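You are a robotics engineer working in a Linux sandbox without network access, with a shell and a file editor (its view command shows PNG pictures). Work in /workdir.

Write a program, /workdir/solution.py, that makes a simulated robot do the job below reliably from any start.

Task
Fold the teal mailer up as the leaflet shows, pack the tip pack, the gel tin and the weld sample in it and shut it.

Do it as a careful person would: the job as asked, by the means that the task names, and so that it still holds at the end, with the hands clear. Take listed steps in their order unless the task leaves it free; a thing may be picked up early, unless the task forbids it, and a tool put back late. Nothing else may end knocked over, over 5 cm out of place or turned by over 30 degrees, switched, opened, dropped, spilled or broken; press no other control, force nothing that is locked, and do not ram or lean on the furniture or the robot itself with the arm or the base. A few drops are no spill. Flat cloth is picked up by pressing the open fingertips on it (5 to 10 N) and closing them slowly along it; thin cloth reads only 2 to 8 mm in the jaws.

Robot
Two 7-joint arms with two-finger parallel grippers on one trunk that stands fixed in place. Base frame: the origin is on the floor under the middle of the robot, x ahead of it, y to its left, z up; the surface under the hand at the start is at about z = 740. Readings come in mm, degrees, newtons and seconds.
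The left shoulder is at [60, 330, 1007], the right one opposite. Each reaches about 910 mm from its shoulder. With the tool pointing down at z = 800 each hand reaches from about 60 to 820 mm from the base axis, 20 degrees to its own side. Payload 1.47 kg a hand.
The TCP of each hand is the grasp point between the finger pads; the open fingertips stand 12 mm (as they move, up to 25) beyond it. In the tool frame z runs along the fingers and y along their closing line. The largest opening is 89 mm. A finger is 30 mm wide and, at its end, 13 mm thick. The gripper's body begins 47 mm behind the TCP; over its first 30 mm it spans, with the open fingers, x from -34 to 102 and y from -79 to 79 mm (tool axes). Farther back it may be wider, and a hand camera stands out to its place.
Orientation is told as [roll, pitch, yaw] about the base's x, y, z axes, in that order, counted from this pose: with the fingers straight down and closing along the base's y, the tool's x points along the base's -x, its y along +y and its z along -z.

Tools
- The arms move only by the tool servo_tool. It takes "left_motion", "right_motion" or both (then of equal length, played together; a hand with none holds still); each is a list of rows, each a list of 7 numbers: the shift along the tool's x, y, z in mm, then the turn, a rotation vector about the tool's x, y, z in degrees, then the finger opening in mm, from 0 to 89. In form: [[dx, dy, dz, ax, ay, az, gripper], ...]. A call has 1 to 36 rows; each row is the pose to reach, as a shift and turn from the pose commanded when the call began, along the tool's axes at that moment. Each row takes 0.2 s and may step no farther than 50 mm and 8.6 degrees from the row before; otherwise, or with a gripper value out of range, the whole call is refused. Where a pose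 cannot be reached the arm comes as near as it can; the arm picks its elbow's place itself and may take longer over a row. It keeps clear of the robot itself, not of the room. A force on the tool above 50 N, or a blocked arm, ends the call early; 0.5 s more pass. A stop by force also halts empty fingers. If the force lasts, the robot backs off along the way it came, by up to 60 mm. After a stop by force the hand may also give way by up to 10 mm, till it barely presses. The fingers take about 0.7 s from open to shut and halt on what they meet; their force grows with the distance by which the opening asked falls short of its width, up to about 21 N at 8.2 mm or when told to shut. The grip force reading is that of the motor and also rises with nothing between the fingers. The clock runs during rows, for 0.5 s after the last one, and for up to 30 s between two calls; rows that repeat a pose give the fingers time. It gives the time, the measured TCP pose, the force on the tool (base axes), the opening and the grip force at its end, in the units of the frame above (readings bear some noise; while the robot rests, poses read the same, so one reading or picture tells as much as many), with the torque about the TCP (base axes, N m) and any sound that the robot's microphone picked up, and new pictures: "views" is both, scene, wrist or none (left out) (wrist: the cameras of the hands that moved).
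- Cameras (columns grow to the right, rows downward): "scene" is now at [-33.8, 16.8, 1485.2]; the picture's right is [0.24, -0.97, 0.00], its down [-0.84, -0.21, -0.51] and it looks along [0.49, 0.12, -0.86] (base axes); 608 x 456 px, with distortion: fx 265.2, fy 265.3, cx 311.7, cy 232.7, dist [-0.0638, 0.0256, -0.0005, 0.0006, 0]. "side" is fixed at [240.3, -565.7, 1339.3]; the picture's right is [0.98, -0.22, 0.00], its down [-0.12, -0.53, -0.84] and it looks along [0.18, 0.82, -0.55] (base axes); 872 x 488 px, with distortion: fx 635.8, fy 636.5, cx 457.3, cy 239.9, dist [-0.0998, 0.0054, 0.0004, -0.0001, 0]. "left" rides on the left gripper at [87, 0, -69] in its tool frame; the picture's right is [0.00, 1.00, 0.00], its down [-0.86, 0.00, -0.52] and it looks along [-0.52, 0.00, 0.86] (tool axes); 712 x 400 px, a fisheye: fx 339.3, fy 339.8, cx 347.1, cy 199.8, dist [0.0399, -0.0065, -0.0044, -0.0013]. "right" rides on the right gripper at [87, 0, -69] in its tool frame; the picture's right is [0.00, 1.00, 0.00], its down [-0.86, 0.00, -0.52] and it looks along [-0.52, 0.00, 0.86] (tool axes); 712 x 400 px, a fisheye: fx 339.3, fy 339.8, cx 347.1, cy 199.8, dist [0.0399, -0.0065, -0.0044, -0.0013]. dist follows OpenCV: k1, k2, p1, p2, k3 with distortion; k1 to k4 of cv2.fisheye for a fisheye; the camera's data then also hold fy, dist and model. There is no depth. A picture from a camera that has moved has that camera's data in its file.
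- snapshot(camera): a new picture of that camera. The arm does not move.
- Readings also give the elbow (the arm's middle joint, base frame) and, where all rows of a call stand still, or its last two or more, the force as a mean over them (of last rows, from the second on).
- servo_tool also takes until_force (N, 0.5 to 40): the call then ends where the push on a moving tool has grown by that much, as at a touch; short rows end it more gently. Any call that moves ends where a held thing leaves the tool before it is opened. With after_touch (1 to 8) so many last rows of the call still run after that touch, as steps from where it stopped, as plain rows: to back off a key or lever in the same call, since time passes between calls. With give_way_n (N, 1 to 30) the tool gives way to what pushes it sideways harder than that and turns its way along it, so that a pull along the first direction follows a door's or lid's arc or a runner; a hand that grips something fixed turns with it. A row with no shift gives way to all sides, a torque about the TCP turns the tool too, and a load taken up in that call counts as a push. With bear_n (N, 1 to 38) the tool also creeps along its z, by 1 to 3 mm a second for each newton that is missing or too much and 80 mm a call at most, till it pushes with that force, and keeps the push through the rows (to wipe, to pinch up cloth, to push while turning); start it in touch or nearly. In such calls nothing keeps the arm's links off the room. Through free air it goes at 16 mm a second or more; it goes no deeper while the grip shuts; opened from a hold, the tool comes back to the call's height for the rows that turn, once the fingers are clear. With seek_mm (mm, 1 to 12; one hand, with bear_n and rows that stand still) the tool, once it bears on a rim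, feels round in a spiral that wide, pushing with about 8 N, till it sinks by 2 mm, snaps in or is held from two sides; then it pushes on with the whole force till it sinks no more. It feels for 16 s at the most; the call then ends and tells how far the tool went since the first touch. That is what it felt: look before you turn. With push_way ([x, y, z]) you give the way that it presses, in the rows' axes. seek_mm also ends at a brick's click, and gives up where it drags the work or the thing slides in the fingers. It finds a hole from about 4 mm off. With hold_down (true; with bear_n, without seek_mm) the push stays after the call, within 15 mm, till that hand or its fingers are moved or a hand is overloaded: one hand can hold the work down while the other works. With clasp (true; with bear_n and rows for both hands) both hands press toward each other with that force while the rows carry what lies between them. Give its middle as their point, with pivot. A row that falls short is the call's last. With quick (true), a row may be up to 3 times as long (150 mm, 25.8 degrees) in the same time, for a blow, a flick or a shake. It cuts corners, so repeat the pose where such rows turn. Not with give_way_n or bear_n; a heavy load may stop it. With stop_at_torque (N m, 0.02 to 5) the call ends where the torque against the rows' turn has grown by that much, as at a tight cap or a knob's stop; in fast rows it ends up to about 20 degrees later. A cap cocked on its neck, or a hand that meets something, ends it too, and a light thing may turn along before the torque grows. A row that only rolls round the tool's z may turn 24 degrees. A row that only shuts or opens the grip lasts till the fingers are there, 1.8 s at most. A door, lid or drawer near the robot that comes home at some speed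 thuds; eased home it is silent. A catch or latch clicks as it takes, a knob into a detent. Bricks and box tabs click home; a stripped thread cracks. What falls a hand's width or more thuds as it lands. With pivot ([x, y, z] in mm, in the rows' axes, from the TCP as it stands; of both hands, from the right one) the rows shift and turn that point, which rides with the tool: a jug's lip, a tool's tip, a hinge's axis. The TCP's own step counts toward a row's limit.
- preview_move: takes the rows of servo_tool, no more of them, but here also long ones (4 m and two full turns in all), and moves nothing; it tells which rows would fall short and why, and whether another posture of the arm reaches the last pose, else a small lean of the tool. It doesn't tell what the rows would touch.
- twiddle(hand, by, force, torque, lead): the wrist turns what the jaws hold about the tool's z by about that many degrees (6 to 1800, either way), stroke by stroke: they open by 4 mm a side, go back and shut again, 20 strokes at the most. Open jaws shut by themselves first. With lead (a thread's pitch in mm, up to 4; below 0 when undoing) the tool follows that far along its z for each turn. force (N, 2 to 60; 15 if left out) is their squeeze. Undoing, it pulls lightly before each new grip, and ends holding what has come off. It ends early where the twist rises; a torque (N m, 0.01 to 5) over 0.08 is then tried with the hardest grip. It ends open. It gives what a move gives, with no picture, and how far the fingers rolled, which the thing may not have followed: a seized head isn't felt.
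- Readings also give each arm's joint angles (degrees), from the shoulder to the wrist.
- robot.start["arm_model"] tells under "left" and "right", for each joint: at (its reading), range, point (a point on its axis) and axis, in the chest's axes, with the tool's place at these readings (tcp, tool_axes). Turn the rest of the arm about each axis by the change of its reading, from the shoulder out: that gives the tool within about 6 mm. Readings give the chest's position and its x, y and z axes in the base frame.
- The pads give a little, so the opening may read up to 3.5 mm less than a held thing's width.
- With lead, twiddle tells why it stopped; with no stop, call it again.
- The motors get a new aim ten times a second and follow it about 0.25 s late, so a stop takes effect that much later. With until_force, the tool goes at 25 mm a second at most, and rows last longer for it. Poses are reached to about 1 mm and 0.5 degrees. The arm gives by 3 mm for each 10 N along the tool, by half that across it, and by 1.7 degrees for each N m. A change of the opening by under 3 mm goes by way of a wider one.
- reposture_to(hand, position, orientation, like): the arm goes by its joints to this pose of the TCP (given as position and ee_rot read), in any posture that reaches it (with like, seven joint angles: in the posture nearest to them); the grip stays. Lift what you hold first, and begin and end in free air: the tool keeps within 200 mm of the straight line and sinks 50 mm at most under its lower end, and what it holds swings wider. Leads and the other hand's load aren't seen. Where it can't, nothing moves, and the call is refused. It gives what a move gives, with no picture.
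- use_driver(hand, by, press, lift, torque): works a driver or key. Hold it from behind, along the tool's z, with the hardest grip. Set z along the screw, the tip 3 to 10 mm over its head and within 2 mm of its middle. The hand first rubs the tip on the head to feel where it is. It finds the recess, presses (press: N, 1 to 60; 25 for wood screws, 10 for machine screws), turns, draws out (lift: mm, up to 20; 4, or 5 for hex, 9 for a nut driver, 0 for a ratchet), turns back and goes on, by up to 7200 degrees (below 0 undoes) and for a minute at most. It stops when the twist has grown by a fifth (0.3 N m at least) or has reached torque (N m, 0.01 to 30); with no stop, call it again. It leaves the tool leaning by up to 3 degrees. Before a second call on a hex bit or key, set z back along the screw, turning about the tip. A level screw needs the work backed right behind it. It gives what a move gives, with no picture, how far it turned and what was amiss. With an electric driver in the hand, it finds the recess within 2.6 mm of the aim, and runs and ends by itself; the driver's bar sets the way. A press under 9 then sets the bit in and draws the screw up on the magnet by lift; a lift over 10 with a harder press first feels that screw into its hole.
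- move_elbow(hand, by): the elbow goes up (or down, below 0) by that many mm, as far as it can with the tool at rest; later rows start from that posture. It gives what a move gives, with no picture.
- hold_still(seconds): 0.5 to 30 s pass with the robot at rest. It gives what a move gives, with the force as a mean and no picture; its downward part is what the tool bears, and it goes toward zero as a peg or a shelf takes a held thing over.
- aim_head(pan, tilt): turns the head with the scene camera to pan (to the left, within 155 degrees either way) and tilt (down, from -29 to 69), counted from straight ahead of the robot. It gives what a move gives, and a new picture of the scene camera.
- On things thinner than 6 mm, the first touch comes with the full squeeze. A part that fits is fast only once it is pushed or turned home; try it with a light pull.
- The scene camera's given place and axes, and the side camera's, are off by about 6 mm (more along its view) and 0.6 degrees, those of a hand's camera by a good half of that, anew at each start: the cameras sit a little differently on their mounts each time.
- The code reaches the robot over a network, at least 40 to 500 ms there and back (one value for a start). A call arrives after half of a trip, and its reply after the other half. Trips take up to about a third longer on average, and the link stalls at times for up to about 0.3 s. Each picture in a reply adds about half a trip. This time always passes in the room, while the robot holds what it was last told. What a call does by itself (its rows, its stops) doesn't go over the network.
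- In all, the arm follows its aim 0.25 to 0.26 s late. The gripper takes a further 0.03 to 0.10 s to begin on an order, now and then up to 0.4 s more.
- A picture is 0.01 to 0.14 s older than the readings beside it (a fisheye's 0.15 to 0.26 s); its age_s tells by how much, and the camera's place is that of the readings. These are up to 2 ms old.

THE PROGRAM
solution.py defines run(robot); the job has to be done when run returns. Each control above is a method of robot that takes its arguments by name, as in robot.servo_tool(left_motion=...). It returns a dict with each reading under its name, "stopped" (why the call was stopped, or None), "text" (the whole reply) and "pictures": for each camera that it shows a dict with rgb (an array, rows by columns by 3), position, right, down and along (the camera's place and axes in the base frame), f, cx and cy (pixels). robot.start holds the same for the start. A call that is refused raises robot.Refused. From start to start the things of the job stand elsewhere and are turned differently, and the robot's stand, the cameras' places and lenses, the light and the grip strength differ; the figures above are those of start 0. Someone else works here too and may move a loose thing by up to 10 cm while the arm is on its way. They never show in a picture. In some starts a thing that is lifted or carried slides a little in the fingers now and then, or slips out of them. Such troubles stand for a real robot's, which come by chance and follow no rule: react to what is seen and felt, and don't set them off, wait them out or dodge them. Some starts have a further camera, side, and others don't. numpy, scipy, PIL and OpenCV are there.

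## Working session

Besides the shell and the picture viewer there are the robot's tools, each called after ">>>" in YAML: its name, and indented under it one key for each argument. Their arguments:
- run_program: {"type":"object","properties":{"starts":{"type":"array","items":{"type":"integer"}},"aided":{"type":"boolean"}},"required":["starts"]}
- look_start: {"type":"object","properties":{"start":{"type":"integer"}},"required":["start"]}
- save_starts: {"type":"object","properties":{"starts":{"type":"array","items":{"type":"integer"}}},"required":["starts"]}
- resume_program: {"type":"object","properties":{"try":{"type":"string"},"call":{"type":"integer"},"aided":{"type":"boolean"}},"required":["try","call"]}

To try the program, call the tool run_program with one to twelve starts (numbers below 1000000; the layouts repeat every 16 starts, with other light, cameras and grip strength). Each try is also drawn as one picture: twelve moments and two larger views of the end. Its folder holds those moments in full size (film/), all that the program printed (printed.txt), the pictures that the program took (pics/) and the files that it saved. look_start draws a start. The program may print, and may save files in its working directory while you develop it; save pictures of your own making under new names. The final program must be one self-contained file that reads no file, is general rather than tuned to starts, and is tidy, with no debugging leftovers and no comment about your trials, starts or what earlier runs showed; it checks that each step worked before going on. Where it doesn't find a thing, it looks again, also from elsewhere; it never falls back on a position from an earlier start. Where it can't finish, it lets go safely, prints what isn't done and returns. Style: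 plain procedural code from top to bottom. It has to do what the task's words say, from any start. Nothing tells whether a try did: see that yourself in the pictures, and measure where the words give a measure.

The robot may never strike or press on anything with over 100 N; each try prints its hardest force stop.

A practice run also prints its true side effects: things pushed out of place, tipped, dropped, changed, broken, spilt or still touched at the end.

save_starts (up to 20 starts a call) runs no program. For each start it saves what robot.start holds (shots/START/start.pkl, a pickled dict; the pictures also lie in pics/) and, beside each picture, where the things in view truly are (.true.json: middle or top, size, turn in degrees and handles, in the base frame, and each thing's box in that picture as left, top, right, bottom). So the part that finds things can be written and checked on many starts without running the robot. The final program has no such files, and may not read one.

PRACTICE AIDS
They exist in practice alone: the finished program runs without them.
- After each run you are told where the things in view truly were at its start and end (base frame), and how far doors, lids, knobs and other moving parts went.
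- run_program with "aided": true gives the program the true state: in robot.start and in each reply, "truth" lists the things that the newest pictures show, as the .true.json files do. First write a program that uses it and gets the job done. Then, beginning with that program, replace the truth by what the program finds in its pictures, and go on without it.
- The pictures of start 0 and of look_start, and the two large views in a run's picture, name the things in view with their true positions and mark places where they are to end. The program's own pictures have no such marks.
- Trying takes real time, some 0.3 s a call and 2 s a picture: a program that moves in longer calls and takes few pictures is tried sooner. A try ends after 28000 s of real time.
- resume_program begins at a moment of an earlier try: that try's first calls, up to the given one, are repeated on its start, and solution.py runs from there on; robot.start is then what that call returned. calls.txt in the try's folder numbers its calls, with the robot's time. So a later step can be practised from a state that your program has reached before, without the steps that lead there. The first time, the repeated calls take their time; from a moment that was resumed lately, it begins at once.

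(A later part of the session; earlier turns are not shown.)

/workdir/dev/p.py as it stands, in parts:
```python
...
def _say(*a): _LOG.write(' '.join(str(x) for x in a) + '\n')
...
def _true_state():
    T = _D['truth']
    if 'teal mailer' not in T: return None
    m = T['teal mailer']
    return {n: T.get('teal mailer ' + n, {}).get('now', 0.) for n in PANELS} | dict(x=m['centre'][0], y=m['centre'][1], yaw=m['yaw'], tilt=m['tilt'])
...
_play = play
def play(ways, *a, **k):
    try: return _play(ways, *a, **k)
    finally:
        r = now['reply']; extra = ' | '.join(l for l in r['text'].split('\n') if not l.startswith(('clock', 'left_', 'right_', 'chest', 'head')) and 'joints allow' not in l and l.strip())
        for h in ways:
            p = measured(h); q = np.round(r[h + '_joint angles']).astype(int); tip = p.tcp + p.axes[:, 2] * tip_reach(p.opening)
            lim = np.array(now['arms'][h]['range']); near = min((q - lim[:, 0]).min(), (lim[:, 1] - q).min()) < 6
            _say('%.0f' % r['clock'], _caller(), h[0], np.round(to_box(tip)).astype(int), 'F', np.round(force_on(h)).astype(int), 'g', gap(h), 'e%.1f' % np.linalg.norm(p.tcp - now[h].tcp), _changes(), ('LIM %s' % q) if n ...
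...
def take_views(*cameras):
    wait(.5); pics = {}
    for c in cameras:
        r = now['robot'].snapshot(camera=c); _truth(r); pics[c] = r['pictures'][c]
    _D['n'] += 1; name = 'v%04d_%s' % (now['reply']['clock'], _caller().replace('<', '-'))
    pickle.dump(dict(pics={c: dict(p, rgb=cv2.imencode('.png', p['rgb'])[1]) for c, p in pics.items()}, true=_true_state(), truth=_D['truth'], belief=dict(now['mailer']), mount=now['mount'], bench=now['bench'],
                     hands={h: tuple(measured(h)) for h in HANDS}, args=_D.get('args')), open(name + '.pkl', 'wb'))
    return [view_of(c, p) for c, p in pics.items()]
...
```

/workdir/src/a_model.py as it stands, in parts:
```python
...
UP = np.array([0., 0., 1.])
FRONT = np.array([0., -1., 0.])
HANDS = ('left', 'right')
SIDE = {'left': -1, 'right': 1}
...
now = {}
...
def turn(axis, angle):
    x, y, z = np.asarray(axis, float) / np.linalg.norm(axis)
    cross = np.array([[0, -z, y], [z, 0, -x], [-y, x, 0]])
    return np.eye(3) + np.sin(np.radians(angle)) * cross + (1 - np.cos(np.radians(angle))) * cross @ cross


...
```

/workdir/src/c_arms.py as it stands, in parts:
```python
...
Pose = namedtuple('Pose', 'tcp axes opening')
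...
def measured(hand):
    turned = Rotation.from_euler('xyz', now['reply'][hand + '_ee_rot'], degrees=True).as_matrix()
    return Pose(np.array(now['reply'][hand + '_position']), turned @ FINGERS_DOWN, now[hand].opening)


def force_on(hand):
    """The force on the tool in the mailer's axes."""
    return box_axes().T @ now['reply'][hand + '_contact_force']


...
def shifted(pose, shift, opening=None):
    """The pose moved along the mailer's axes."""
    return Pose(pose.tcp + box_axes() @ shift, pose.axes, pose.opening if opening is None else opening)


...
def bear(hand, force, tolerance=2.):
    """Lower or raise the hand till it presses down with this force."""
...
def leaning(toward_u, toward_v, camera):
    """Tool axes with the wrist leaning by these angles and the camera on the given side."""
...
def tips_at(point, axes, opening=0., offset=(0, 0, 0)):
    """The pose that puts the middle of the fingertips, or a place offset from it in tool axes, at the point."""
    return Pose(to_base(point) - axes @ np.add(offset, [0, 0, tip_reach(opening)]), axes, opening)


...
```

View /workdir/runs/056_start35/film.png

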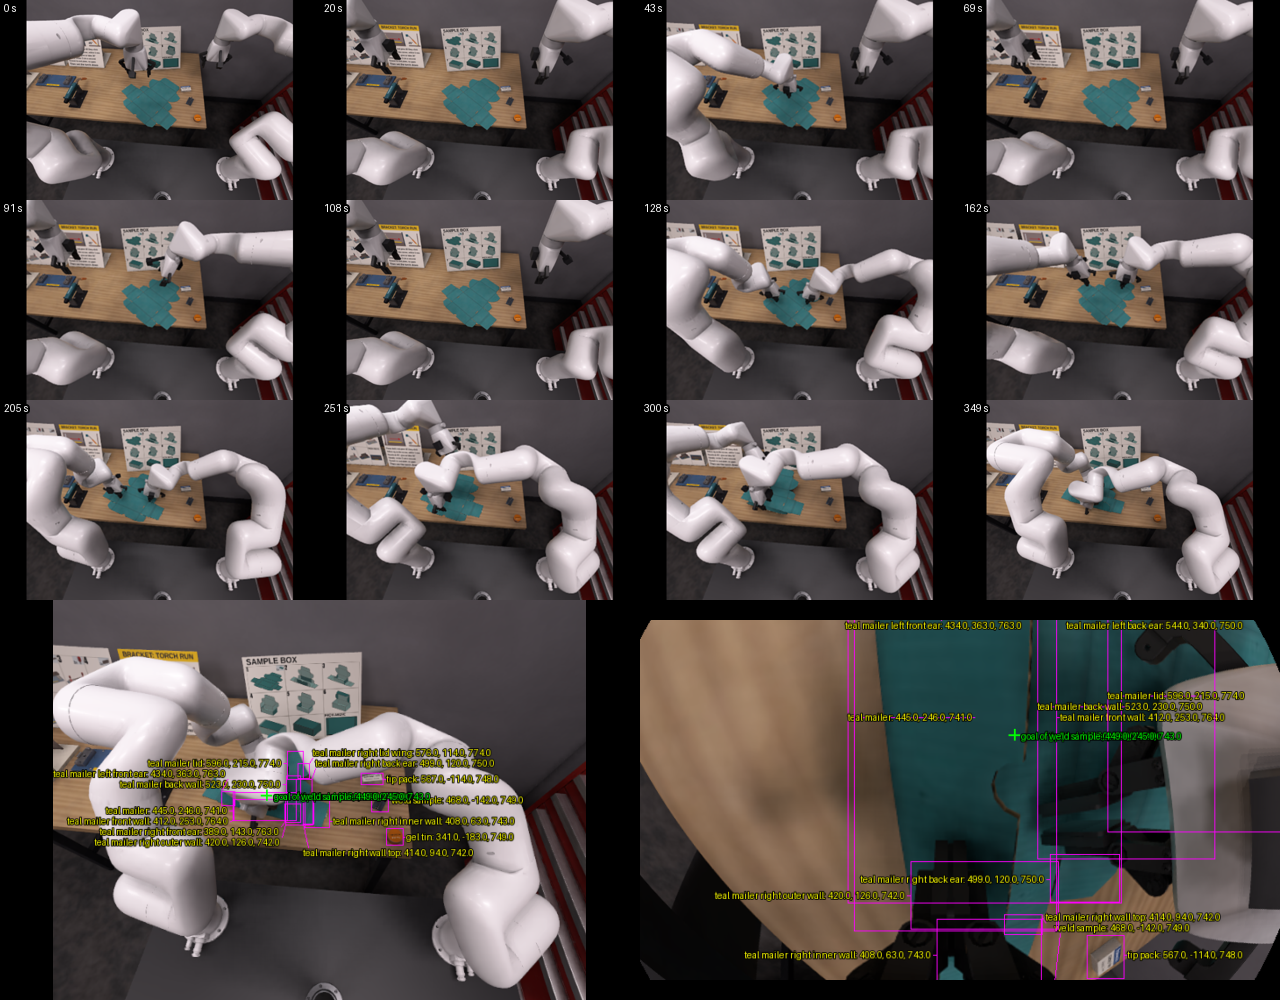

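```bash
cd /workdir && tail -12 runs/056_start34/calls.txt | cut -c1-60; cat > dev/t.py <<'E'
def run(robot):
    now.update(robot=robot, reply=robot.start, clicks=0, bench=740., arms=robot.start['arm_model'], mailer=dict(x=339., y=164., yaw=-103.), mount={camera: np.zeros(6) for camera in ('scene', *HANDS)})
    for hand in HANDS:
        now[hand] = Pose(None, None, 0); now[hand] = measured(hand)
    for h in HANDS: bear(h, 10, 2.5)
    for i in range(14):
        play({h: [now[h]._replace(tcp=now[h].tcp + np.array([1.1, 1.7, 0]))] for h in HANDS})
E
./mk p.py t.py
```

```text
83 124.1 s hold_still
84 124.2 s snapshot
85 124.3 s snapshot
86 125.8 s servo_tool
87 127.1 s servo_tool
88 127.9 s servo_tool
89 128.7 s servo_tool
90 129.5 s servo_tool
91 130.3 s servo_tool
92 131.1 s servo_tool
93 131.8 s servo_tool
94 132.9 s servo_tool
```

>>> resume_program:
  try: "056_start34"
  call: 93
  aided: true

```text
start 34: the program ran to its end; ended at 143 s after 15 calls; force stops 0; side effects: sample box is still touched; sample box right back ear is still touched; sample box right side is still touched; sample box left side is still touched; picture: runs/057_start34/film.png
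truly, at the start (base frame, mm): teal mailer middle [339.0, 164.0, 741.0], turned -103.0 degrees; tip pack middle [440.0, -152.0, 748.0], turned 7.0 degrees; teal mailer inside top [343.0, 163.0, 743.0], turned -103.0 degrees; gel tin middle [531.0, -38.0, 749.0], turned 91.0 degrees; weld sample middle [264.0, -149.0, 749.0], turned 100.0 degrees; teal mailer left back ear middle [441.0, 256.0, 741.0], turned to 0.0 degrees (shut 90.0, open 0.0); teal mailer left lid wing middle [518.0, 229.0, 741.0], turned to 0.0 degrees (shut 90.0, open 0.0); teal mailer left wall top middle [373.0, 315.0, 741.0], turned to -0.0 degrees (shut 90.0, open 0.0); teal mailer left inner wall middle [380.0, 345.0, 741.0], turned to -0.0 degrees (shut 90.0, open 0.0); teal mailer left outer wall middle [366.0, 283.0, 741.0], turned to -0.0 degrees (shut 90.0, open 0.0); teal mailer lid middle [495.0, 129.0, 741.0], turned to -0.0 degrees (shut 90.0, open 0.0); teal mailer back wall middle [418.0, 146.0, 741.0], turned to -0.0 degrees (shut 90.0, open 0.0); teal mailer tuck flap middle [568.0, 112.0, 741.0], turned to -0.0 degrees (shut 90.0, open 0.0); teal mailer left front ear middle [287.0, 291.0, 741.0], turned to -0.0 degrees (shut 90.0, open 0.0); leaflet middle [762.0, 166.0, 873.0], turned -93.0 degrees; teal mailer right inner wall middle [298.0, -18.0, 741.0], turned to -0.0 degrees (shut 90.0, open 0.0)
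truly, at the end (base frame, mm): teal mailer middle [356.0, 186.0, 741.0], turned -103.0 degrees; tip pack middle [440.0, -152.0, 748.0], turned 7.0 degrees; teal mailer inside top [360.0, 185.0, 743.0], turned -103.0 degrees; gel tin middle [531.0, -38.0, 749.0], turned 91.0 degrees; weld sample middle [264.0, -149.0, 749.0], turned 100.0 degrees; teal mailer left outer wall middle [383.0, 306.0, 741.0], turned to 0.0 degrees (shut 90.0, open 0.0); teal mailer right back ear middle [409.0, 59.0, 741.0], turned to -0.0 degrees (shut 90.0, open 0.0); teal mailer right outer wall middle [329.0, 67.0, 741.0], turned to -0.0 degrees (shut 90.0, open 0.0); teal mailer left wall top middle [391.0, 337.0, 741.0], turned to 0.0 degrees (shut 90.0, open 0.0); teal mailer right wall top middle [322.0, 35.0, 741.0], turned to 0.2 degrees (shut 90.0, open 0.0); teal mailer left back ear middle [458.0, 278.0, 742.0], turned to 0.1 degrees (shut 90.0, open 0.0); teal mailer left front ear middle [304.0, 313.0, 742.0], turned to 0.0 degrees (shut 90.0, open 0.0); teal mailer left inner wall middle [398.0, 368.0, 742.0], turned to 0.0 degrees (shut 90.0, open 0.0); teal mailer right inner wall middle [315.0, 5.0, 742.0], turned to -0.0 degrees (shut 90.0, open 0.0); teal mailer right lid wing middle [489.0, 50.0, 742.0], turned to 0.0 degrees (shut 90.0, open 0.0); teal mailer back wall middle [435.0, 168.0, 741.0], turned to 0.0 degrees (shut 90.0, open 0.0)
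truly, parts that move: teal mailer left back ear turns from 90 (shut) to 0 (open) degrees: 0 at the start, 0 to 0.1 on the way, 0.1 at the end; teal mailer left lid wing turns from 90 (shut) to 0 (open) degrees: 0 at the start, 0 to 0 on the way, -0 at the end; teal mailer left wall top turns from 90 (shut) to 0 (open) degrees: -0 at the start, -0 to -0 on the way, 0 at the end; teal mailer left inner wall turns from 90 (shut) to 0 (open) degrees: -0 at the start, -0 to -0 on the way, 0 at the end; teal mailer left outer wall turns from 90 (shut) to 0 (open) degrees: -0 at the start, -0 to -0 on the way, 0 at the end; teal mailer lid turns from 90 (shut) to 0 (open) degrees: -0 at the start, -0 to -0 on the way, -0 at the end; teal mailer back wall turns from 90 (shut) to 0 (open) degrees: -0 at the start, -0 to -0 on the way, 0 at the end; teal mailer tuck flap turns from 90 (shut) to 0 (open) degrees: -0 at the start, -0 to -0 on the way, -0 at the end
```

```bash
cd /workdir && W=110 ./lg
```

```text
== /workdir/runs/057_start34
132 bear l [-89 6 4] F [ 1 -3 9] g 0.1 e0.8 x:343, y:167, yaw:-103 
132 l [-91 7 4] F [ 2 -3 8] g 0.1 e1.0 
132 r [103 52 4] F [ 4 -3 11] g 0.0 e0.5 
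133 l [-94 8 4] F [ 1 -3 10] g 0.1 e1.1 x:345, y:170 
133 r [101 53 4] F [ 3 -1 9] g 0.0 e0.9 
134 l [-96 9 4] F [ 2 -1 9] g 0.1 e1.0 
134 r [99 54 4] F [ 5 -2 11] g 0.0 e1.0 
135 l [-97 9 4] F [ 1 -2 9] g 0.1 e0.9 x:347, y:172 
135 r [97 54 4] F [ 4 -2 11] g 0.0 e0.7 
136 l [-99 9 4] F [ 2 -2 7] g 0.1 e1.0 
136 r [96 55 3] F [ 5 -2 12] g 0.0 e0.8 
136 l [-100 10 4] F [ 3 -1 7] g 0.1 e1.1 y:175 
136 r [94 55 3] F [ 4 -3 10] g 0.0 e0.7 
137 l [-102 10 4] F [ 1 -1 8] g 0.1 e1.1 x:349 
137 r [92 56 4] F [ 6 -1 12] g 0.0 e0.9 
138 l [-105 11 4] F [ 2 -1 7] g 0.1 e1.2 y:177 
138 r [90 56 3] F [ 6 -2 12] g 0.0 e0.7 
139 l [-106 11 3] F [ 2 -3 10] g 0.1 e1.5 x:351 
139 r [89 57 4] F [ 6 -2 11] g 0.0 e1.2 
139 l [-108 12 4] F [ 2 -3 10] g 0.1 e1.3 y:180 
139 r [87 58 4] F [ 5 -2 11] g 0.0 e1.2 
140 l [-110 13 4] F [ 2 -3 11] g 0.1 e1.3 x:353 
140 r [85 59 3] F [ 5 -1 10] g 0.0 e1.3 
141 l [-112 14 4] F [ 4 -2 9] g 0.1 e0.9 y:183 
141 r [82 60 3] F [ 6 -1 13] g 0.0 e1.1 
142 l [-115 15 4] F [ 3 -1 7] g 0.1 e1.3 x:355, y:185 
142 r [80 60 3] F [ 5 -1 13] g 0.0 e0.9 
142 l [-117 15 4] F [ 3 -1 8] g 0.1 e1.4 
142 r [78 61 4] F [ 6 -1 11] g 0.0 e0.8 
```

```bash
cd /workdir && cat > dev/t.py <<'E'
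def run(robot):
    now.update(robot=robot, reply=robot.start, clicks=0, bench=740., arms=robot.start['arm_model'], mailer=dict(x=339., y=164., yaw=-103.), mount={camera: np.zeros(6) for camera in ('scene', *HANDS)})
    for hand in HANDS:
        now[hand] = Pose(None, None, 0); now[hand] = measured(hand)
    for h in HANDS: bear(h, 10, 2.5)
    for step, d in ((1, (20, 30, 0)), (2, (20, 30, 0)), (3.5, (20, 0, 0)), (1.5, (-30, 0, 0))):
        _say('step', step, d); play({h: [now[h]._replace(tcp=now[h].tcp + np.array(d))] for h in HANDS}, step)
        for h in HANDS: bear(h, 10, 2.5)
    for spin, a in ((.6, 20), (1.2, -20), (2.5, 20)):
        c = (now['left'].tcp + now['right'].tcp) / 2
        _say('spin', spin, a); play({h: [Pose(c + turn(UP, t) @ (now[h].tcp - c), turn(UP, t) @ now[h].axes, 0) for t in np.linspace(0, a, 5)[1:]] for h in HANDS}, 9, spin)
        for h in HANDS: bear(h, 10, 2.5)
E
./mk p.py t.py; grep "drag<place_blank l" runs/056_start35/log.txt | cut -c1-110 | grep -B1 "x:\|y:\|yaw" | head -24
```

```text
125 drag<place_blank l [-71 -23   4] F [0 0 3] g 0.1 e1.9   
133 drag<place_blank l [-81 -30   4] F [0 0 2] g 0.1 e0.0 x:421, y:155  stopped in row 6 (right hand): the for
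--
140 drag<place_blank l [-69 -23   4] F [ 0 -1  1] g 0.1 e0.8   
146 drag<place_blank l [-81 -29   4] F [-1  0  1] g 0.1 e0.0 x:425, y:168  stopped in row 6 (right hand): the 
--
153 drag<place_blank l [-70 -25   4] F [0 0 0] g 0.1 e1.1   
158 drag<place_blank l [-78 -27   4] F [ 1 -1  2] g 0.1 e0.0 x:429, y:177  stopped in row 4 (left hand): the f
--
166 drag<place_blank l [-70 -24   5] F [1 0 0] g 0.1 e1.2   
173 drag<place_blank l [-106  -49    4] F [-1 -1  1] g 0.1 e0.0 x:433, y:215  stopped in row 12 (left hand): t
--
182 drag<place_blank l [-87   5   4] F [2 0 3] g 0.1 e1.5   
190 drag<place_blank l [-97 -38   4] F [ 1 -1  2] g 0.1 e0.0 x:431, y:236, yaw:-114  stopped in row 13 (right 
--
197 drag<place_blank l [-95   5   4] F [0 0 1] g 0.1 e2.0   
204 drag<place_blank l [-98  -6   4] F [ 0 -1  3] g 0.1 e0.0 x:429, y:243, yaw:-110  stopped in row 5 (right h
--
212 drag<place_blank l [-96   5   4] F [ 1 -1  2] g 0.1 e1.2   
218 drag<place_blank l [-101  -16    4] F [1 2 6] g 0.1 e3.9 x:425, y:251, yaw:-104  
```

>>> resume_program:
  try: "056_start34"
  call: 93
  aided: true

```text
start 34: the program crashed; ended at 164 s after 11 calls; force stops 1, the hardest at 50 N; side effects: sample box is still touched; sample box right side is still touched; sample box left side is still touched; picture: runs/058_start34/film.png
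truly, at the start (base frame, mm): teal mailer middle [339.0, 164.0, 741.0], turned -103.0 degrees; tip pack middle [440.0, -152.0, 748.0], turned 7.0 degrees; teal mailer inside top [343.0, 163.0, 743.0], turned -103.0 degrees; gel tin middle [531.0, -38.0, 749.0], turned 91.0 degrees; weld sample middle [264.0, -149.0, 749.0], turned 100.0 degrees; teal mailer left back ear middle [441.0, 256.0, 741.0], turned to 0.0 degrees (shut 90.0, open 0.0); teal mailer left lid wing middle [518.0, 229.0, 741.0], turned to 0.0 degrees (shut 90.0, open 0.0); teal mailer left wall top middle [373.0, 315.0, 741.0], turned to -0.0 degrees (shut 90.0, open 0.0); teal mailer left inner wall middle [380.0, 345.0, 741.0], turned to -0.0 degrees (shut 90.0, open 0.0); teal mailer left outer wall middle [366.0, 283.0, 741.0], turned to -0.0 degrees (shut 90.0, open 0.0); teal mailer lid middle [495.0, 129.0, 741.0], turned to -0.0 degrees (shut 90.0, open 0.0); teal mailer back wall middle [418.0, 146.0, 741.0], turned to -0.0 degrees (shut 90.0, open 0.0); teal mailer tuck flap middle [568.0, 112.0, 741.0], turned to -0.0 degrees (shut 90.0, open 0.0); teal mailer left front ear middle [287.0, 291.0, 741.0], turned to -0.0 degrees (shut 90.0, open 0.0); leaflet middle [762.0, 166.0, 873.0], turned -93.0 degrees; teal mailer right inner wall middle [298.0, -18.0, 741.0], turned to -0.0 degrees (shut 90.0, open 0.0)
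truly, at the end (base frame, mm): teal mailer middle [378.0, 218.0, 741.0], turned -94.0 degrees; tip pack middle [440.0, -152.0, 748.0], turned 7.0 degrees; teal mailer inside top [382.0, 218.0, 743.0], turned -94.0 degrees; gel tin middle [531.0, -38.0, 749.0], turned 91.0 degrees; weld sample middle [264.0, -149.0, 749.0], turned 100.0 degrees; teal mailer right back ear middle [448.0, 100.0, 742.0], turned to -0.0 degrees (shut 90.0, open 0.0); teal mailer left outer wall middle [387.0, 341.0, 741.0], turned to 0.0 degrees (shut 90.0, open 0.0); teal mailer right outer wall middle [368.0, 96.0, 741.0], turned to -0.0 degrees (shut 90.0, open 0.0); teal mailer left wall top middle [389.0, 373.0, 741.0], turned to 0.1 degrees (shut 90.0, open 0.0); teal mailer right wall top middle [366.0, 64.0, 742.0], turned to 0.2 degrees (shut 90.0, open 0.0); teal mailer left front ear middle [307.0, 336.0, 742.0], turned to 0.1 degrees (shut 90.0, open 0.0); teal mailer left inner wall middle [392.0, 404.0, 742.0], turned to 0.0 degrees (shut 90.0, open 0.0); teal mailer left back ear middle [465.0, 324.0, 742.0], turned to 0.1 degrees (shut 90.0, open 0.0); teal mailer right inner wall middle [363.0, 33.0, 742.0], turned to -0.0 degrees (shut 90.0, open 0.0); teal mailer right lid wing middle [529.0, 103.0, 742.0], turned to 0.0 degrees (shut 90.0, open 0.0); teal mailer back wall middle [458.0, 212.0, 742.0], turned to 0.0 degrees (shut 90.0, open 0.0)
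truly, parts that move: teal mailer left back ear turns from 90 (shut) to 0 (open) degrees: 0 at the start, 0 to 0.1 on the way, 0.1 at the end; teal mailer left lid wing turns from 90 (shut) to 0 (open) degrees: 0 at the start, 0 to 0 on the way, 0 at the end; teal mailer left wall top turns from 90 (shut) to 0 (open) degrees: -0 at the start, -0 to 0.1 on the way, 0.1 at the end; teal mailer left inner wall turns from 90 (shut) to 0 (open) degrees: -0 at the start, -0 to -0 on the way, 0 at the end; teal mailer left outer wall turns from 90 (shut) to 0 (open) degrees: -0 at the start, -0 to -0 on the way, 0 at the end; teal mailer lid turns from 90 (shut) to 0 (open) degrees: -0 at the start, -0 to -0 on the way, -0 at the end; teal mailer back wall turns from 90 (shut) to 0 (open) degrees: -0 at the start, -0 to -0 on the way, 0 at the end; teal mailer tuck flap turns from 90 (shut) to 0 (open) degrees: -0 at the start, -0 to -0 on the way, -0 at the end
Traceback (most recent call last):
  File "solution.py", line 1257, in run
    _say('spin', spin, a); play({h: [Pose(c + turn(UP, t) @ (now[h].tcp - c), turn(UP, t) @ now[h].axes, 0) for t in np.linspace(0, a, 5)[1:]] for h in HANDS}, 9, spin)
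                           ~~~~^^^^^^^^^^^^^^^^^^^^^^^^^^^^^^^^^^^^^^^^^^^^^^^^^^^^^^^^^^^^^^^^^^^^^^^^^^^^^^^^^^^^^^^^^^^^^^^^^^^^^^^^^^^^^^^^^^^^^^^^^^^^^^^^^^^^^^^^^
  File "solution.py", line 1204, in play
    try: return _play(ways, *a, **k)
                ~~~~~^^^^^^^^^^^^^^^
  File "solution.py", line 318, in play
    require('as much as was asked' in stop, stop)
    ~~~~~~~^^^^^^^^^^^^^^^^^^^^^^^^^^^^^^^^^^^^^^
  File "solution.py", line 32, in require
    raise Failed(trouble)
<run_path>.Failed: stopped in row 11 (left hand): the force on the tool passed its limit at 50 N (the readings are from after the stop); the commanded pose is now the measured one
```

```bash
cd /workdir && W=130 ./lg
```

```text
== /workdir/runs/058_start34
132 bear l [-89 6 4] F [ 1 -3 9] g 0.1 e0.8 x:343, y:167, yaw:-103 
step 1 (20, 30, 0)
140 l [-122 18 3] F [ 2 -3 8] g 0.1 e1.8 x:361, y:191 
140 r [72 64 4] F [ 4 0 10] g 0.0 e1.4 
step 2 (20, 30, 0)
144 l [-156 31 3] F [ 2 -2 6] g 0.1 e1.8 x:379, y:217 
144 r [39 77 4] F [ 4 -1 12] g 0.0 e1.6 
145 bear l [-156 31 3] F [ 3 -2 9] g 0.1 e1.1 
step 3.5 (20, 0, 0)
147 l [-162 49 3] F [-1 -4 11] g 0.1 e1.9 x:397, y:219 
147 r [33 94 4] F [ 3 -4 10] g 0.0 e0.9 
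step 1.5 (-30, 0, 0)
152 l [-156 25 3] F [-2 2 6] g 0.1 e3.1 x:378 
152 r [39 72 4] F [2 3 8] g 0.0 e5.5 
152 bear l [-156 24 3] F [-2 2 10] g 0.1 e3.0 
spin 0.6 20
160 l [-144 -5 4] F [-4 4 11] g 0.1 e5.5 y:216, yaw:-90 
160 r [26 99 4] F [ 1 -3 8] g 0.0 e0.5 
161 bear r [26 99 4] F [ 2 -3 10] g 0.0 e0.9 
spin 1.2 -20
164 l [-149 2 4] F [0 0 3] g 0.1 e0.0 y:218, yaw:-94 stops so far:1, the hardest at 50 N | stopped in row 11 (L hand):the force on
164 r [33 90 4] F [ 0 -1 3] g 0.0 e0.0 stops so far:1, the hardest at 50 N | stopped in row 11 (L hand):the force on the tool pass
```

```bash
cd /workdir && cat > dev/t.py <<'E'
def run(robot):
    now.update(robot=robot, reply=robot.start, clicks=0, bench=740., arms=robot.start['arm_model'], mailer=dict(x=339., y=164., yaw=-103.), mount={camera: np.zeros(6) for camera in ('scene', *HANDS)})
    for hand in HANDS:
        now[hand] = Pose(None, None, 0); now[hand] = measured(hand)
    for u, lean in ((122, 12), (93, 12), (122, 0)):
        play({h: [shifted(now[h], 20 * UP)] for h in HANDS}); take_views('scene'); t = _true_state(); now['mailer'].update(x=t['x'], y=t['y'], yaw=t['yaw'])
        P = lambda h, z: tips_at((SIDE[h] * (u - 9 * (lean > 0)), 0, z), leaning(lean * SIDE[h], 0, -FRONT))
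        play({h: [P(h, 20), P(h, 7)] for h in HANDS}, 10); play({h: [P(h, 3)] for h in HANDS}, 3)
        for h in HANDS: bear(h, 10, 2.5)
        n = 0
        for d in ((40, 40, 0), (-40, 0, 0), (0, -40, 0), (30, 30, 0), (-30, -30, 0)):
            goal = {h: [now[h]._replace(tcp=now[h].tcp + np.array(d))] for h in HANDS}
            for k in range(6):
                try:
                    if not _play(goal, 4, until_force=15): break
                except Failed: n += 100
                n += 1
        _say('RESULT', u, lean, n)
E
./mk p.py t.py
```

```text
(no output)
```

>>> resume_program:
  try: "056_start34"
  call: 93
  aided: true

```text
start 34: the program ran to its end; ended at 220 s after 60 calls; force stops 1, the hardest at 50 N; side effects: sample box right side is still touched; sample box left side is still touched; picture: runs/059_start34/film.png
truly, at the start (base frame, mm): teal mailer middle [339.0, 164.0, 741.0], turned -103.0 degrees; tip pack middle [440.0, -152.0, 748.0], turned 7.0 degrees; teal mailer inside top [343.0, 163.0, 743.0], turned -103.0 degrees; gel tin middle [531.0, -38.0, 749.0], turned 91.0 degrees; weld sample middle [264.0, -149.0, 749.0], turned 100.0 degrees; teal mailer left back ear middle [441.0, 256.0, 741.0], turned to 0.0 degrees (shut 90.0, open 0.0); teal mailer left lid wing middle [518.0, 229.0, 741.0], turned to 0.0 degrees (shut 90.0, open 0.0); teal mailer left wall top middle [373.0, 315.0, 741.0], turned to -0.0 degrees (shut 90.0, open 0.0); teal mailer left inner wall middle [380.0, 345.0, 741.0], turned to -0.0 degrees (shut 90.0, open 0.0); teal mailer left outer wall middle [366.0, 283.0, 741.0], turned to -0.0 degrees (shut 90.0, open 0.0); teal mailer lid middle [495.0, 129.0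, 741.0], turned to -0.0 degrees (shut 90.0, open 0.0); teal mailer back wall middle [418.0, 146.0, 741.0], turned to -0.0 degrees (shut 90.0, open 0.0); teal mailer tuck flap middle [568.0, 112.0, 741.0], turned to -0.0 degrees (shut 90.0, open 0.0); teal mailer left front ear middle [287.0, 291.0, 741.0], turned to -0.0 degrees (shut 90.0, open 0.0); leaflet middle [762.0, 166.0, 873.0], turned -93.0 degrees; teal mailer right inner wall middle [298.0, -18.0, 741.0], turned to -0.0 degrees (shut 90.0, open 0.0)
truly, at the end (base frame, mm): teal mailer middle [366.0, 192.0, 742.0], turned -105.0 degrees; tip pack middle [440.0, -152.0, 748.0], turned 7.0 degrees; teal mailer inside top [370.0, 191.0, 743.0], turned -105.0 degrees; weld sample middle [264.0, -149.0, 749.0], turned 100.0 degrees; teal mailer left outer wall middle [398.0, 311.0, 742.0], turned to 0.0 degrees (shut 90.0, open 0.0); teal mailer right outer wall middle [334.0, 74.0, 741.0], turned to -0.0 degrees (shut 90.0, open 0.0); teal mailer right wall top middle [326.0, 43.0, 742.0], turned to 0.7 degrees (shut 90.0, open 0.0); teal mailer left wall top middle [406.0, 342.0, 742.0], turned to 0.5 degrees (shut 90.0, open 0.0); teal mailer right inner wall middle [318.0, 13.0, 742.0], turned to -0.0 degrees (shut 90.0, open 0.0); teal mailer right front ear middle [261.0, 104.0, 742.0], turned to 0.1 degrees (shut 90.0, open 0.0); teal mailer left front ear middle [319.0, 322.0, 742.0], turned to 0.1 degrees (shut 90.0, open 0.0); teal mailer left inner wall middle [415.0, 372.0, 742.0], turned to -0.0 degrees (shut 90.0, open 0.0); teal mailer left back ear middle [472.0, 281.0, 742.0], turned to 0.1 degrees (shut 90.0, open 0.0); teal mailer right back ear middle [413.0, 63.0, 742.0], turned to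 0.1 degrees (shut 90.0, open 0.0); teal mailer front wall middle [289.0, 213.0, 742.0], turned to 0.1 degrees (shut 90.0, open 0.0); teal mailer back wall middle [444.0, 172.0, 742.0], turned to -0.0 degrees (shut 90.0, open 0.0)
truly, parts that move: teal mailer left back ear turns from 90 (shut) to 0 (open) degrees: 0 at the start, 0 to 0.1 on the way, 0.1 at the end; teal mailer left lid wing turns from 90 (shut) to 0 (open) degrees: 0 at the start, 0 to 0 on the way, 0 at the end; teal mailer left wall top turns from 90 (shut) to 0 (open) degrees: -0 at the start, -0 to 0.5 on the way, 0.5 at the end; teal mailer left inner wall turns from 90 (shut) to 0 (open) degrees: -0 at the start, -0 to -0 on the way, -0 at the end; teal mailer left outer wall turns from 90 (shut) to 0 (open) degrees: -0 at the start, -0 to -0 on the way, 0 at the end; teal mailer lid turns from 90 (shut) to 0 (open) degrees: -0 at the start, -0 to -0 on the way, -0 at the end; teal mailer back wall turns from 90 (shut) to 0 (open) degrees: -0 at the start, -0 to -0 on the way, -0 at the end; teal mailer tuck flap turns from 90 (shut) to 0 (open) degrees: -0 at the start, -0 to -0 on the way, -0 at the end
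```

```bash
cd /workdir && W=130 ./lg | grep "RESULT\|x:"
```

```text
132 l [-90 5 19] F [ 1 -1 -1] g 0.1 e4.9 x:343, y:167, yaw:-103 
RESULT 122 12 8
160 l [-111 -1 23] F [0 1 1] g 0.1 e1.7 x:353, y:179, yaw:-106 
RESULT 93 12 110
191 l [-63 -11 23] F [ 0 -1 0] g 0.1 e1.8 x:361, y:183 stops so far:1, the hardest at 50 N
RESULT 122 0 7
```

```bash
cd /workdir && for d in runs/055* runs/056*; do echo $d strokes $(grep -c "drag<place_blank l .* 1[45][0-9]\]" $d/log.txt) stops $(grep "drag<place_blank l" $d/log.txt | grep -o "stopped in row [0-9]* (." | sed 's/stopped in row //' | tr '\n' ' '); done; grep "drag<place_blank" runs/055_start33/log.txt | sed -n 5,32p | cut -c1-120
```

```text
runs/055_start32 strokes 1 stops
runs/055_start33 strokes 11 stops 7 (r 3 (r 6 (r 7 (r 2 (r 20 (r 25 (r 8 (l 15 (l 15 (l
runs/055_start34 strokes 4 stops 3 (r 3 (r 3 (l 4 (r 3 (l
runs/055_start35 strokes 6 stops 3 (l 11 (r 3 (l 8 (l 8 (l 19 (r
runs/055_start36 strokes 5 stops 9 (r 3 (l 7 (l 16 (l
runs/055_start37 strokes 1 stops
runs/055_start38 strokes 5 stops 4 (r 6 (l 5 (l 9 (l
runs/055_start39 strokes 10 stops 11 (r 11 (l 9 (l
runs/056_start32 strokes 2 stops 17 (l
runs/056_start34 strokes 1 stops 3 (l 3 (l
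runs/056_start35 strokes 7 stops 6 (r 6 (r 4 (l 12 (l 13 (r 5 (r
129 drag<place_blank l [ -8 117   4] F [-2 -1  6] g 0.0 e3.2   
129 drag<place_blank r [ 16 -80   3] F [-1 -3  6] g 0.3 e2.9   
131 drag<place_blank l [-16 138   4] F [-1  2  3] g 0.0 e0.0 x:435, y:111  stopped in row 7 (right hand): the force on t
131 drag<place_blank r [  8 -58   4] F [-1  0  4] g 0.3 e0.0   stopped in row 7 (right hand): the force on the tool chan
133 drag<place_blank l [-12 139 152] F [ 1 -1  2] g 0.0 e3.7   
133 drag<place_blank r [  7 -61 151] F [1 0 0] g 0.3 e4.0   
136 drag<place_blank l [ -3 118  41] F [1 1 0] g 0.0 e4.2   
136 drag<place_blank r [ 17 -81  44] F [0 0 1] g 0.3 e1.9   
138 drag<place_blank l [ -5 118   4] F [ 0 -1  0] g 0.0 e2.8   
138 drag<place_blank r [ 16 -84   5] F [ 0  0 -1] g 0.3 e4.3   
139 drag<place_blank l [ -5 118   3] F [-6 -1 12] g 0.0 e2.3   
139 drag<place_blank r [ 17 -84   3] F [-1 -4 10] g 0.3 e4.2   
140 drag<place_blank l [ -5 120   4] F [-1  1  3] g 0.0 e0.0 y:115  stopped in row 3 (right hand): the force on the tool
140 drag<place_blank r [ 17 -82   4] F [ 0 -1  3] g 0.3 e0.0   stopped in row 3 (right hand): the force on the tool chan
143 drag<place_blank l [ -5 119 151] F [ 0 -1  0] g 0.0 e3.8   
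143 drag<place_blank r [ 17 -82 151] F [1 0 0] g 0.3 e2.9   
146 drag<place_blank l [ -6 117  42] F [0 0 1] g 0.0 e2.3   
146 drag<place_blank r [ 17 -82  42] F [0 0 0] g 0.3 e2.6   
148 drag<place_blank l [ -5 117   5] F [-1  1  0] g 0.0 e2.2   
148 drag<place_blank r [ 16 -81   5] F [-1  1  0] g 0.3 e1.9   
149 drag<place_blank l [ -5 117   4] F [-2  0  8] g 0.0 e2.9   
149 drag<place_blank r [ 15 -81   4] F [-2 -3  8] g 0.3 e2.7   
151 drag<place_blank l [ -8 131   4] F [0 0 2] g 0.0 e0.0 x:433, y:130  stopped in row 6 (right hand): the force on the 
151 drag<place_blank r [ 10 -66   4] F [-2  0  3] g 0.3 e0.0   stopped in row 6 (right hand): the force on the tool chan
153 drag<place_blank l [ -8 130 152] F [0 0 0] g 0.0 e2.7   
153 drag<place_blank r [ 11 -67 155] F [ 0  0 -1] g 0.3 e2.1   
156 drag<place_blank l [ -7 119  41] F [1 0 0] g 0.0 e2.7   
156 drag<place_blank r [ 22 -80  44] F [0 0 0] g 0.3 e4.3   
```

```bash
cd /workdir && cat > dev/t.py <<'E'
def run(robot):
    now.update(robot=robot, reply=robot.start, clicks=0, bench=740., arms=robot.start['arm_model'], mailer=dict(x=339., y=164., yaw=-103.), mount={camera: np.zeros(6) for camera in ('scene', *HANDS)})
    for hand in HANDS:
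        now[hand] = Pose(None, None, 0); now[hand] = measured(hand)
    for step, force, g, lean in ((1.5, 10, 0, 12), (4, 4, 0, 12), (4, 22, 0, 12), (4, 10, 50, 0), (4, 10, 0, 30), (0.7, 10, 0, 12)):
        play({h: [shifted(now[h], 20 * UP)] for h in HANDS}); take_views('scene'); t = _true_state(); now['mailer'].update(x=t['x'], y=t['y'], yaw=t['yaw'])
        P = lambda h, z: tips_at((SIDE[h] * 118, 0, z + lean / 8), leaning(lean * SIDE[h], 0, -FRONT), g)
        play({h: [P(h, 20), P(h, 7)] for h in HANDS}, 10); play({h: [P(h, 2)] for h in HANDS}, 3)
        for h in HANDS: bear(h, force, 2)
        n = 0; fs = []
        for d in ((40, 40, 0), (-40, 0, 0), (0, -40, 0), (30, 30, 0), (-30, -30, 0)):
            goal = {h: [now[h]._replace(tcp=now[h].tcp + np.array(d))] for h in HANDS}
            for k in range(6):
                try:
                    if not _play(goal, step, until_force=15): break
                except Failed: n += 100
                n += 1
            take_views('scene'); t = _true_state(); fs.append((round(force_on('left')[2]), round(force_on('right')[2]), round(t['x']), round(t['y'])))
        _say('RESULT', step, force, g, lean, n, fs)
E
./mk p.py t.py
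```

```text
(no output)
```

>>> resume_program:
  try: "056_start34"
  call: 93
  aided: true

```text
start 34: the program ran to its end; ended at 429 s after 191 calls; force stops 0; side effects: sample box right side is still touched; sample box left side is still touched; picture: runs/060_start34/film.png
truly, at the start (base frame, mm): teal mailer middle [339.0, 164.0, 741.0], turned -103.0 degrees; tip pack middle [440.0, -152.0, 748.0], turned 7.0 degrees; teal mailer inside top [343.0, 163.0, 743.0], turned -103.0 degrees; gel tin middle [531.0, -38.0, 749.0], turned 91.0 degrees; weld sample middle [264.0, -149.0, 749.0], turned 100.0 degrees; teal mailer left back ear middle [441.0, 256.0, 741.0], turned to 0.0 degrees (shut 90.0, open 0.0); teal mailer left lid wing middle [518.0, 229.0, 741.0], turned to 0.0 degrees (shut 90.0, open 0.0); teal mailer left wall top middle [373.0, 315.0, 741.0], turned to -0.0 degrees (shut 90.0, open 0.0); teal mailer left inner wall middle [380.0, 345.0, 741.0], turned to -0.0 degrees (shut 90.0, open 0.0); teal mailer left outer wall middle [366.0, 283.0, 741.0], turned to -0.0 degrees (shut 90.0, open 0.0); teal mailer lid middle [495.0, 129.0, 741.0], turned to -0.0 degrees (shut 90.0, open 0.0); teal mailer back wall middle [418.0, 146.0, 741.0], turned to -0.0 degrees (shut 90.0, open 0.0); teal mailer tuck flap middle [568.0, 112.0, 741.0], turned to -0.0 degrees (shut 90.0, open 0.0); teal mailer left front ear middle [287.0, 291.0, 741.0], turned to -0.0 degrees (shut 90.0, open 0.0); leaflet middle [762.0, 166.0, 873.0], turned -93.0 degrees; teal mailer right inner wall middle [298.0, -18.0, 741.0], turned to -0.0 degrees (shut 90.0, open 0.0)
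truly, at the end (base frame, mm): teal mailer middle [389.0, 195.0, 741.0], turned -110.0 degrees; tip pack middle [440.0, -152.0, 748.0], turned 7.0 degrees; teal mailer inside top [393.0, 194.0, 743.0], turned -110.0 degrees; weld sample middle [264.0, -149.0, 749.0], turned 100.0 degrees; teal mailer right outer wall middle [346.0, 80.0, 741.0], turned to -0.0 degrees (shut 90.0, open 0.0); teal mailer left outer wall middle [431.0, 310.0, 741.0], turned to -0.0 degrees (shut 90.0, open 0.0); teal mailer right wall top middle [335.0, 50.0, 741.0], turned to 0.5 degrees (shut 90.0, open 0.0); teal mailer left wall top middle [443.0, 341.0, 741.0], turned to 0.4 degrees (shut 90.0, open 0.0); teal mailer right inner wall middle [324.0, 20.0, 742.0], turned to -0.0 degrees (shut 90.0, open 0.0); teal mailer left inner wall middle [453.0, 370.0, 742.0], turned to 0.1 degrees (shut 90.0, open 0.0); teal mailer left front ear middle [354.0, 328.0, 742.0], turned to 0.0 degrees (shut 90.0, open 0.0); teal mailer right front ear middle [276.0, 117.0, 742.0], turned to 0.0 degrees (shut 90.0, open 0.0); teal mailer right back ear middle [424.0, 62.0, 742.0], turned to 0.1 degrees (shut 90.0, open 0.0); teal mailer left back ear middle [502.0, 273.0, 742.0], turned to 0.0 degrees (shut 90.0, open 0.0); teal mailer front wall middle [314.0, 223.0, 742.0], turned to 0.0 degrees (shut 90.0, open 0.0); teal mailer back wall middle [465.0, 167.0, 741.0], turned to 0.0 degrees (shut 90.0, open 0.0)
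truly, parts that move: teal mailer left back ear turns from 90 (shut) to 0 (open) degrees: 0 at the start, 0 to 0.1 on the way, 0 at the end; teal mailer left lid wing turns from 90 (shut) to 0 (open) degrees: 0 at the start, 0 to 0 on the way, 0 at the end; teal mailer left wall top turns from 90 (shut) to 0 (open) degrees: -0 at the start, -0.2 to 0.6 on the way, 0.4 at the end; teal mailer left inner wall turns from 90 (shut) to 0 (open) degrees: -0 at the start, -0 to 0.2 on the way, 0.1 at the end; teal mailer left outer wall turns from 90 (shut) to 0 (open) degrees: -0 at the start, -0.1 to -0 on the way, -0 at the end; teal mailer lid turns from 90 (shut) to 0 (open) degrees: -0 at the start, -0 to -0 on the way, -0 at the end; teal mailer back wall turns from 90 (shut) to 0 (open) degrees: -0 at the start, -0 to -0 on the way, 0 at the end; teal mailer tuck flap turns from 90 (shut) to 0 (open) degrees: -0 at the start, -0 to -0 on the way, -0 at the end
```

```bash
cd /workdir && W=180 ./lg | grep "RESULT"
```

```text
RESULT 1.5 10 0 12 1 [(4, 4, 376, 200), (4, 4, 348, 202), (5, 4, 349, 173), (3, 4, 376, 198), (4, 4, 356, 177)]
RESULT 4 4 0 12 9 [(10, 6, 389, 212), (6, 3, 360, 214), (4, 5, 363, 184), (7, 7, 390, 210), (7, 5, 371, 190)]
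RESULT 4 22 0 12 6 [(4, 5, 396, 213), (3, 3, 368, 214), (4, 0, 370, 185), (3, 3, 390, 206), (3, 3, 370, 185)]
RESULT 4 10 50 0 15 [(16, 10, 398, 203), (8, 13, 372, 207), (12, 6, 371, 184), (12, 10, 393, 198), (8, 10, 374, 184)]
RESULT 4 10 0 30 11 [(7, 6, 404, 213), (7, 5, 374, 214), (4, 7, 375, 185), (6, 9, 401, 209), (6, 5, 379, 187)]
RESULT 0.7 10 0 12 7 [(11, 11, 413, 221), (7, 7, 385, 224), (10, 7, 383, 193), (10, 10, 410, 216), (10, 8, 389, 195)]
```

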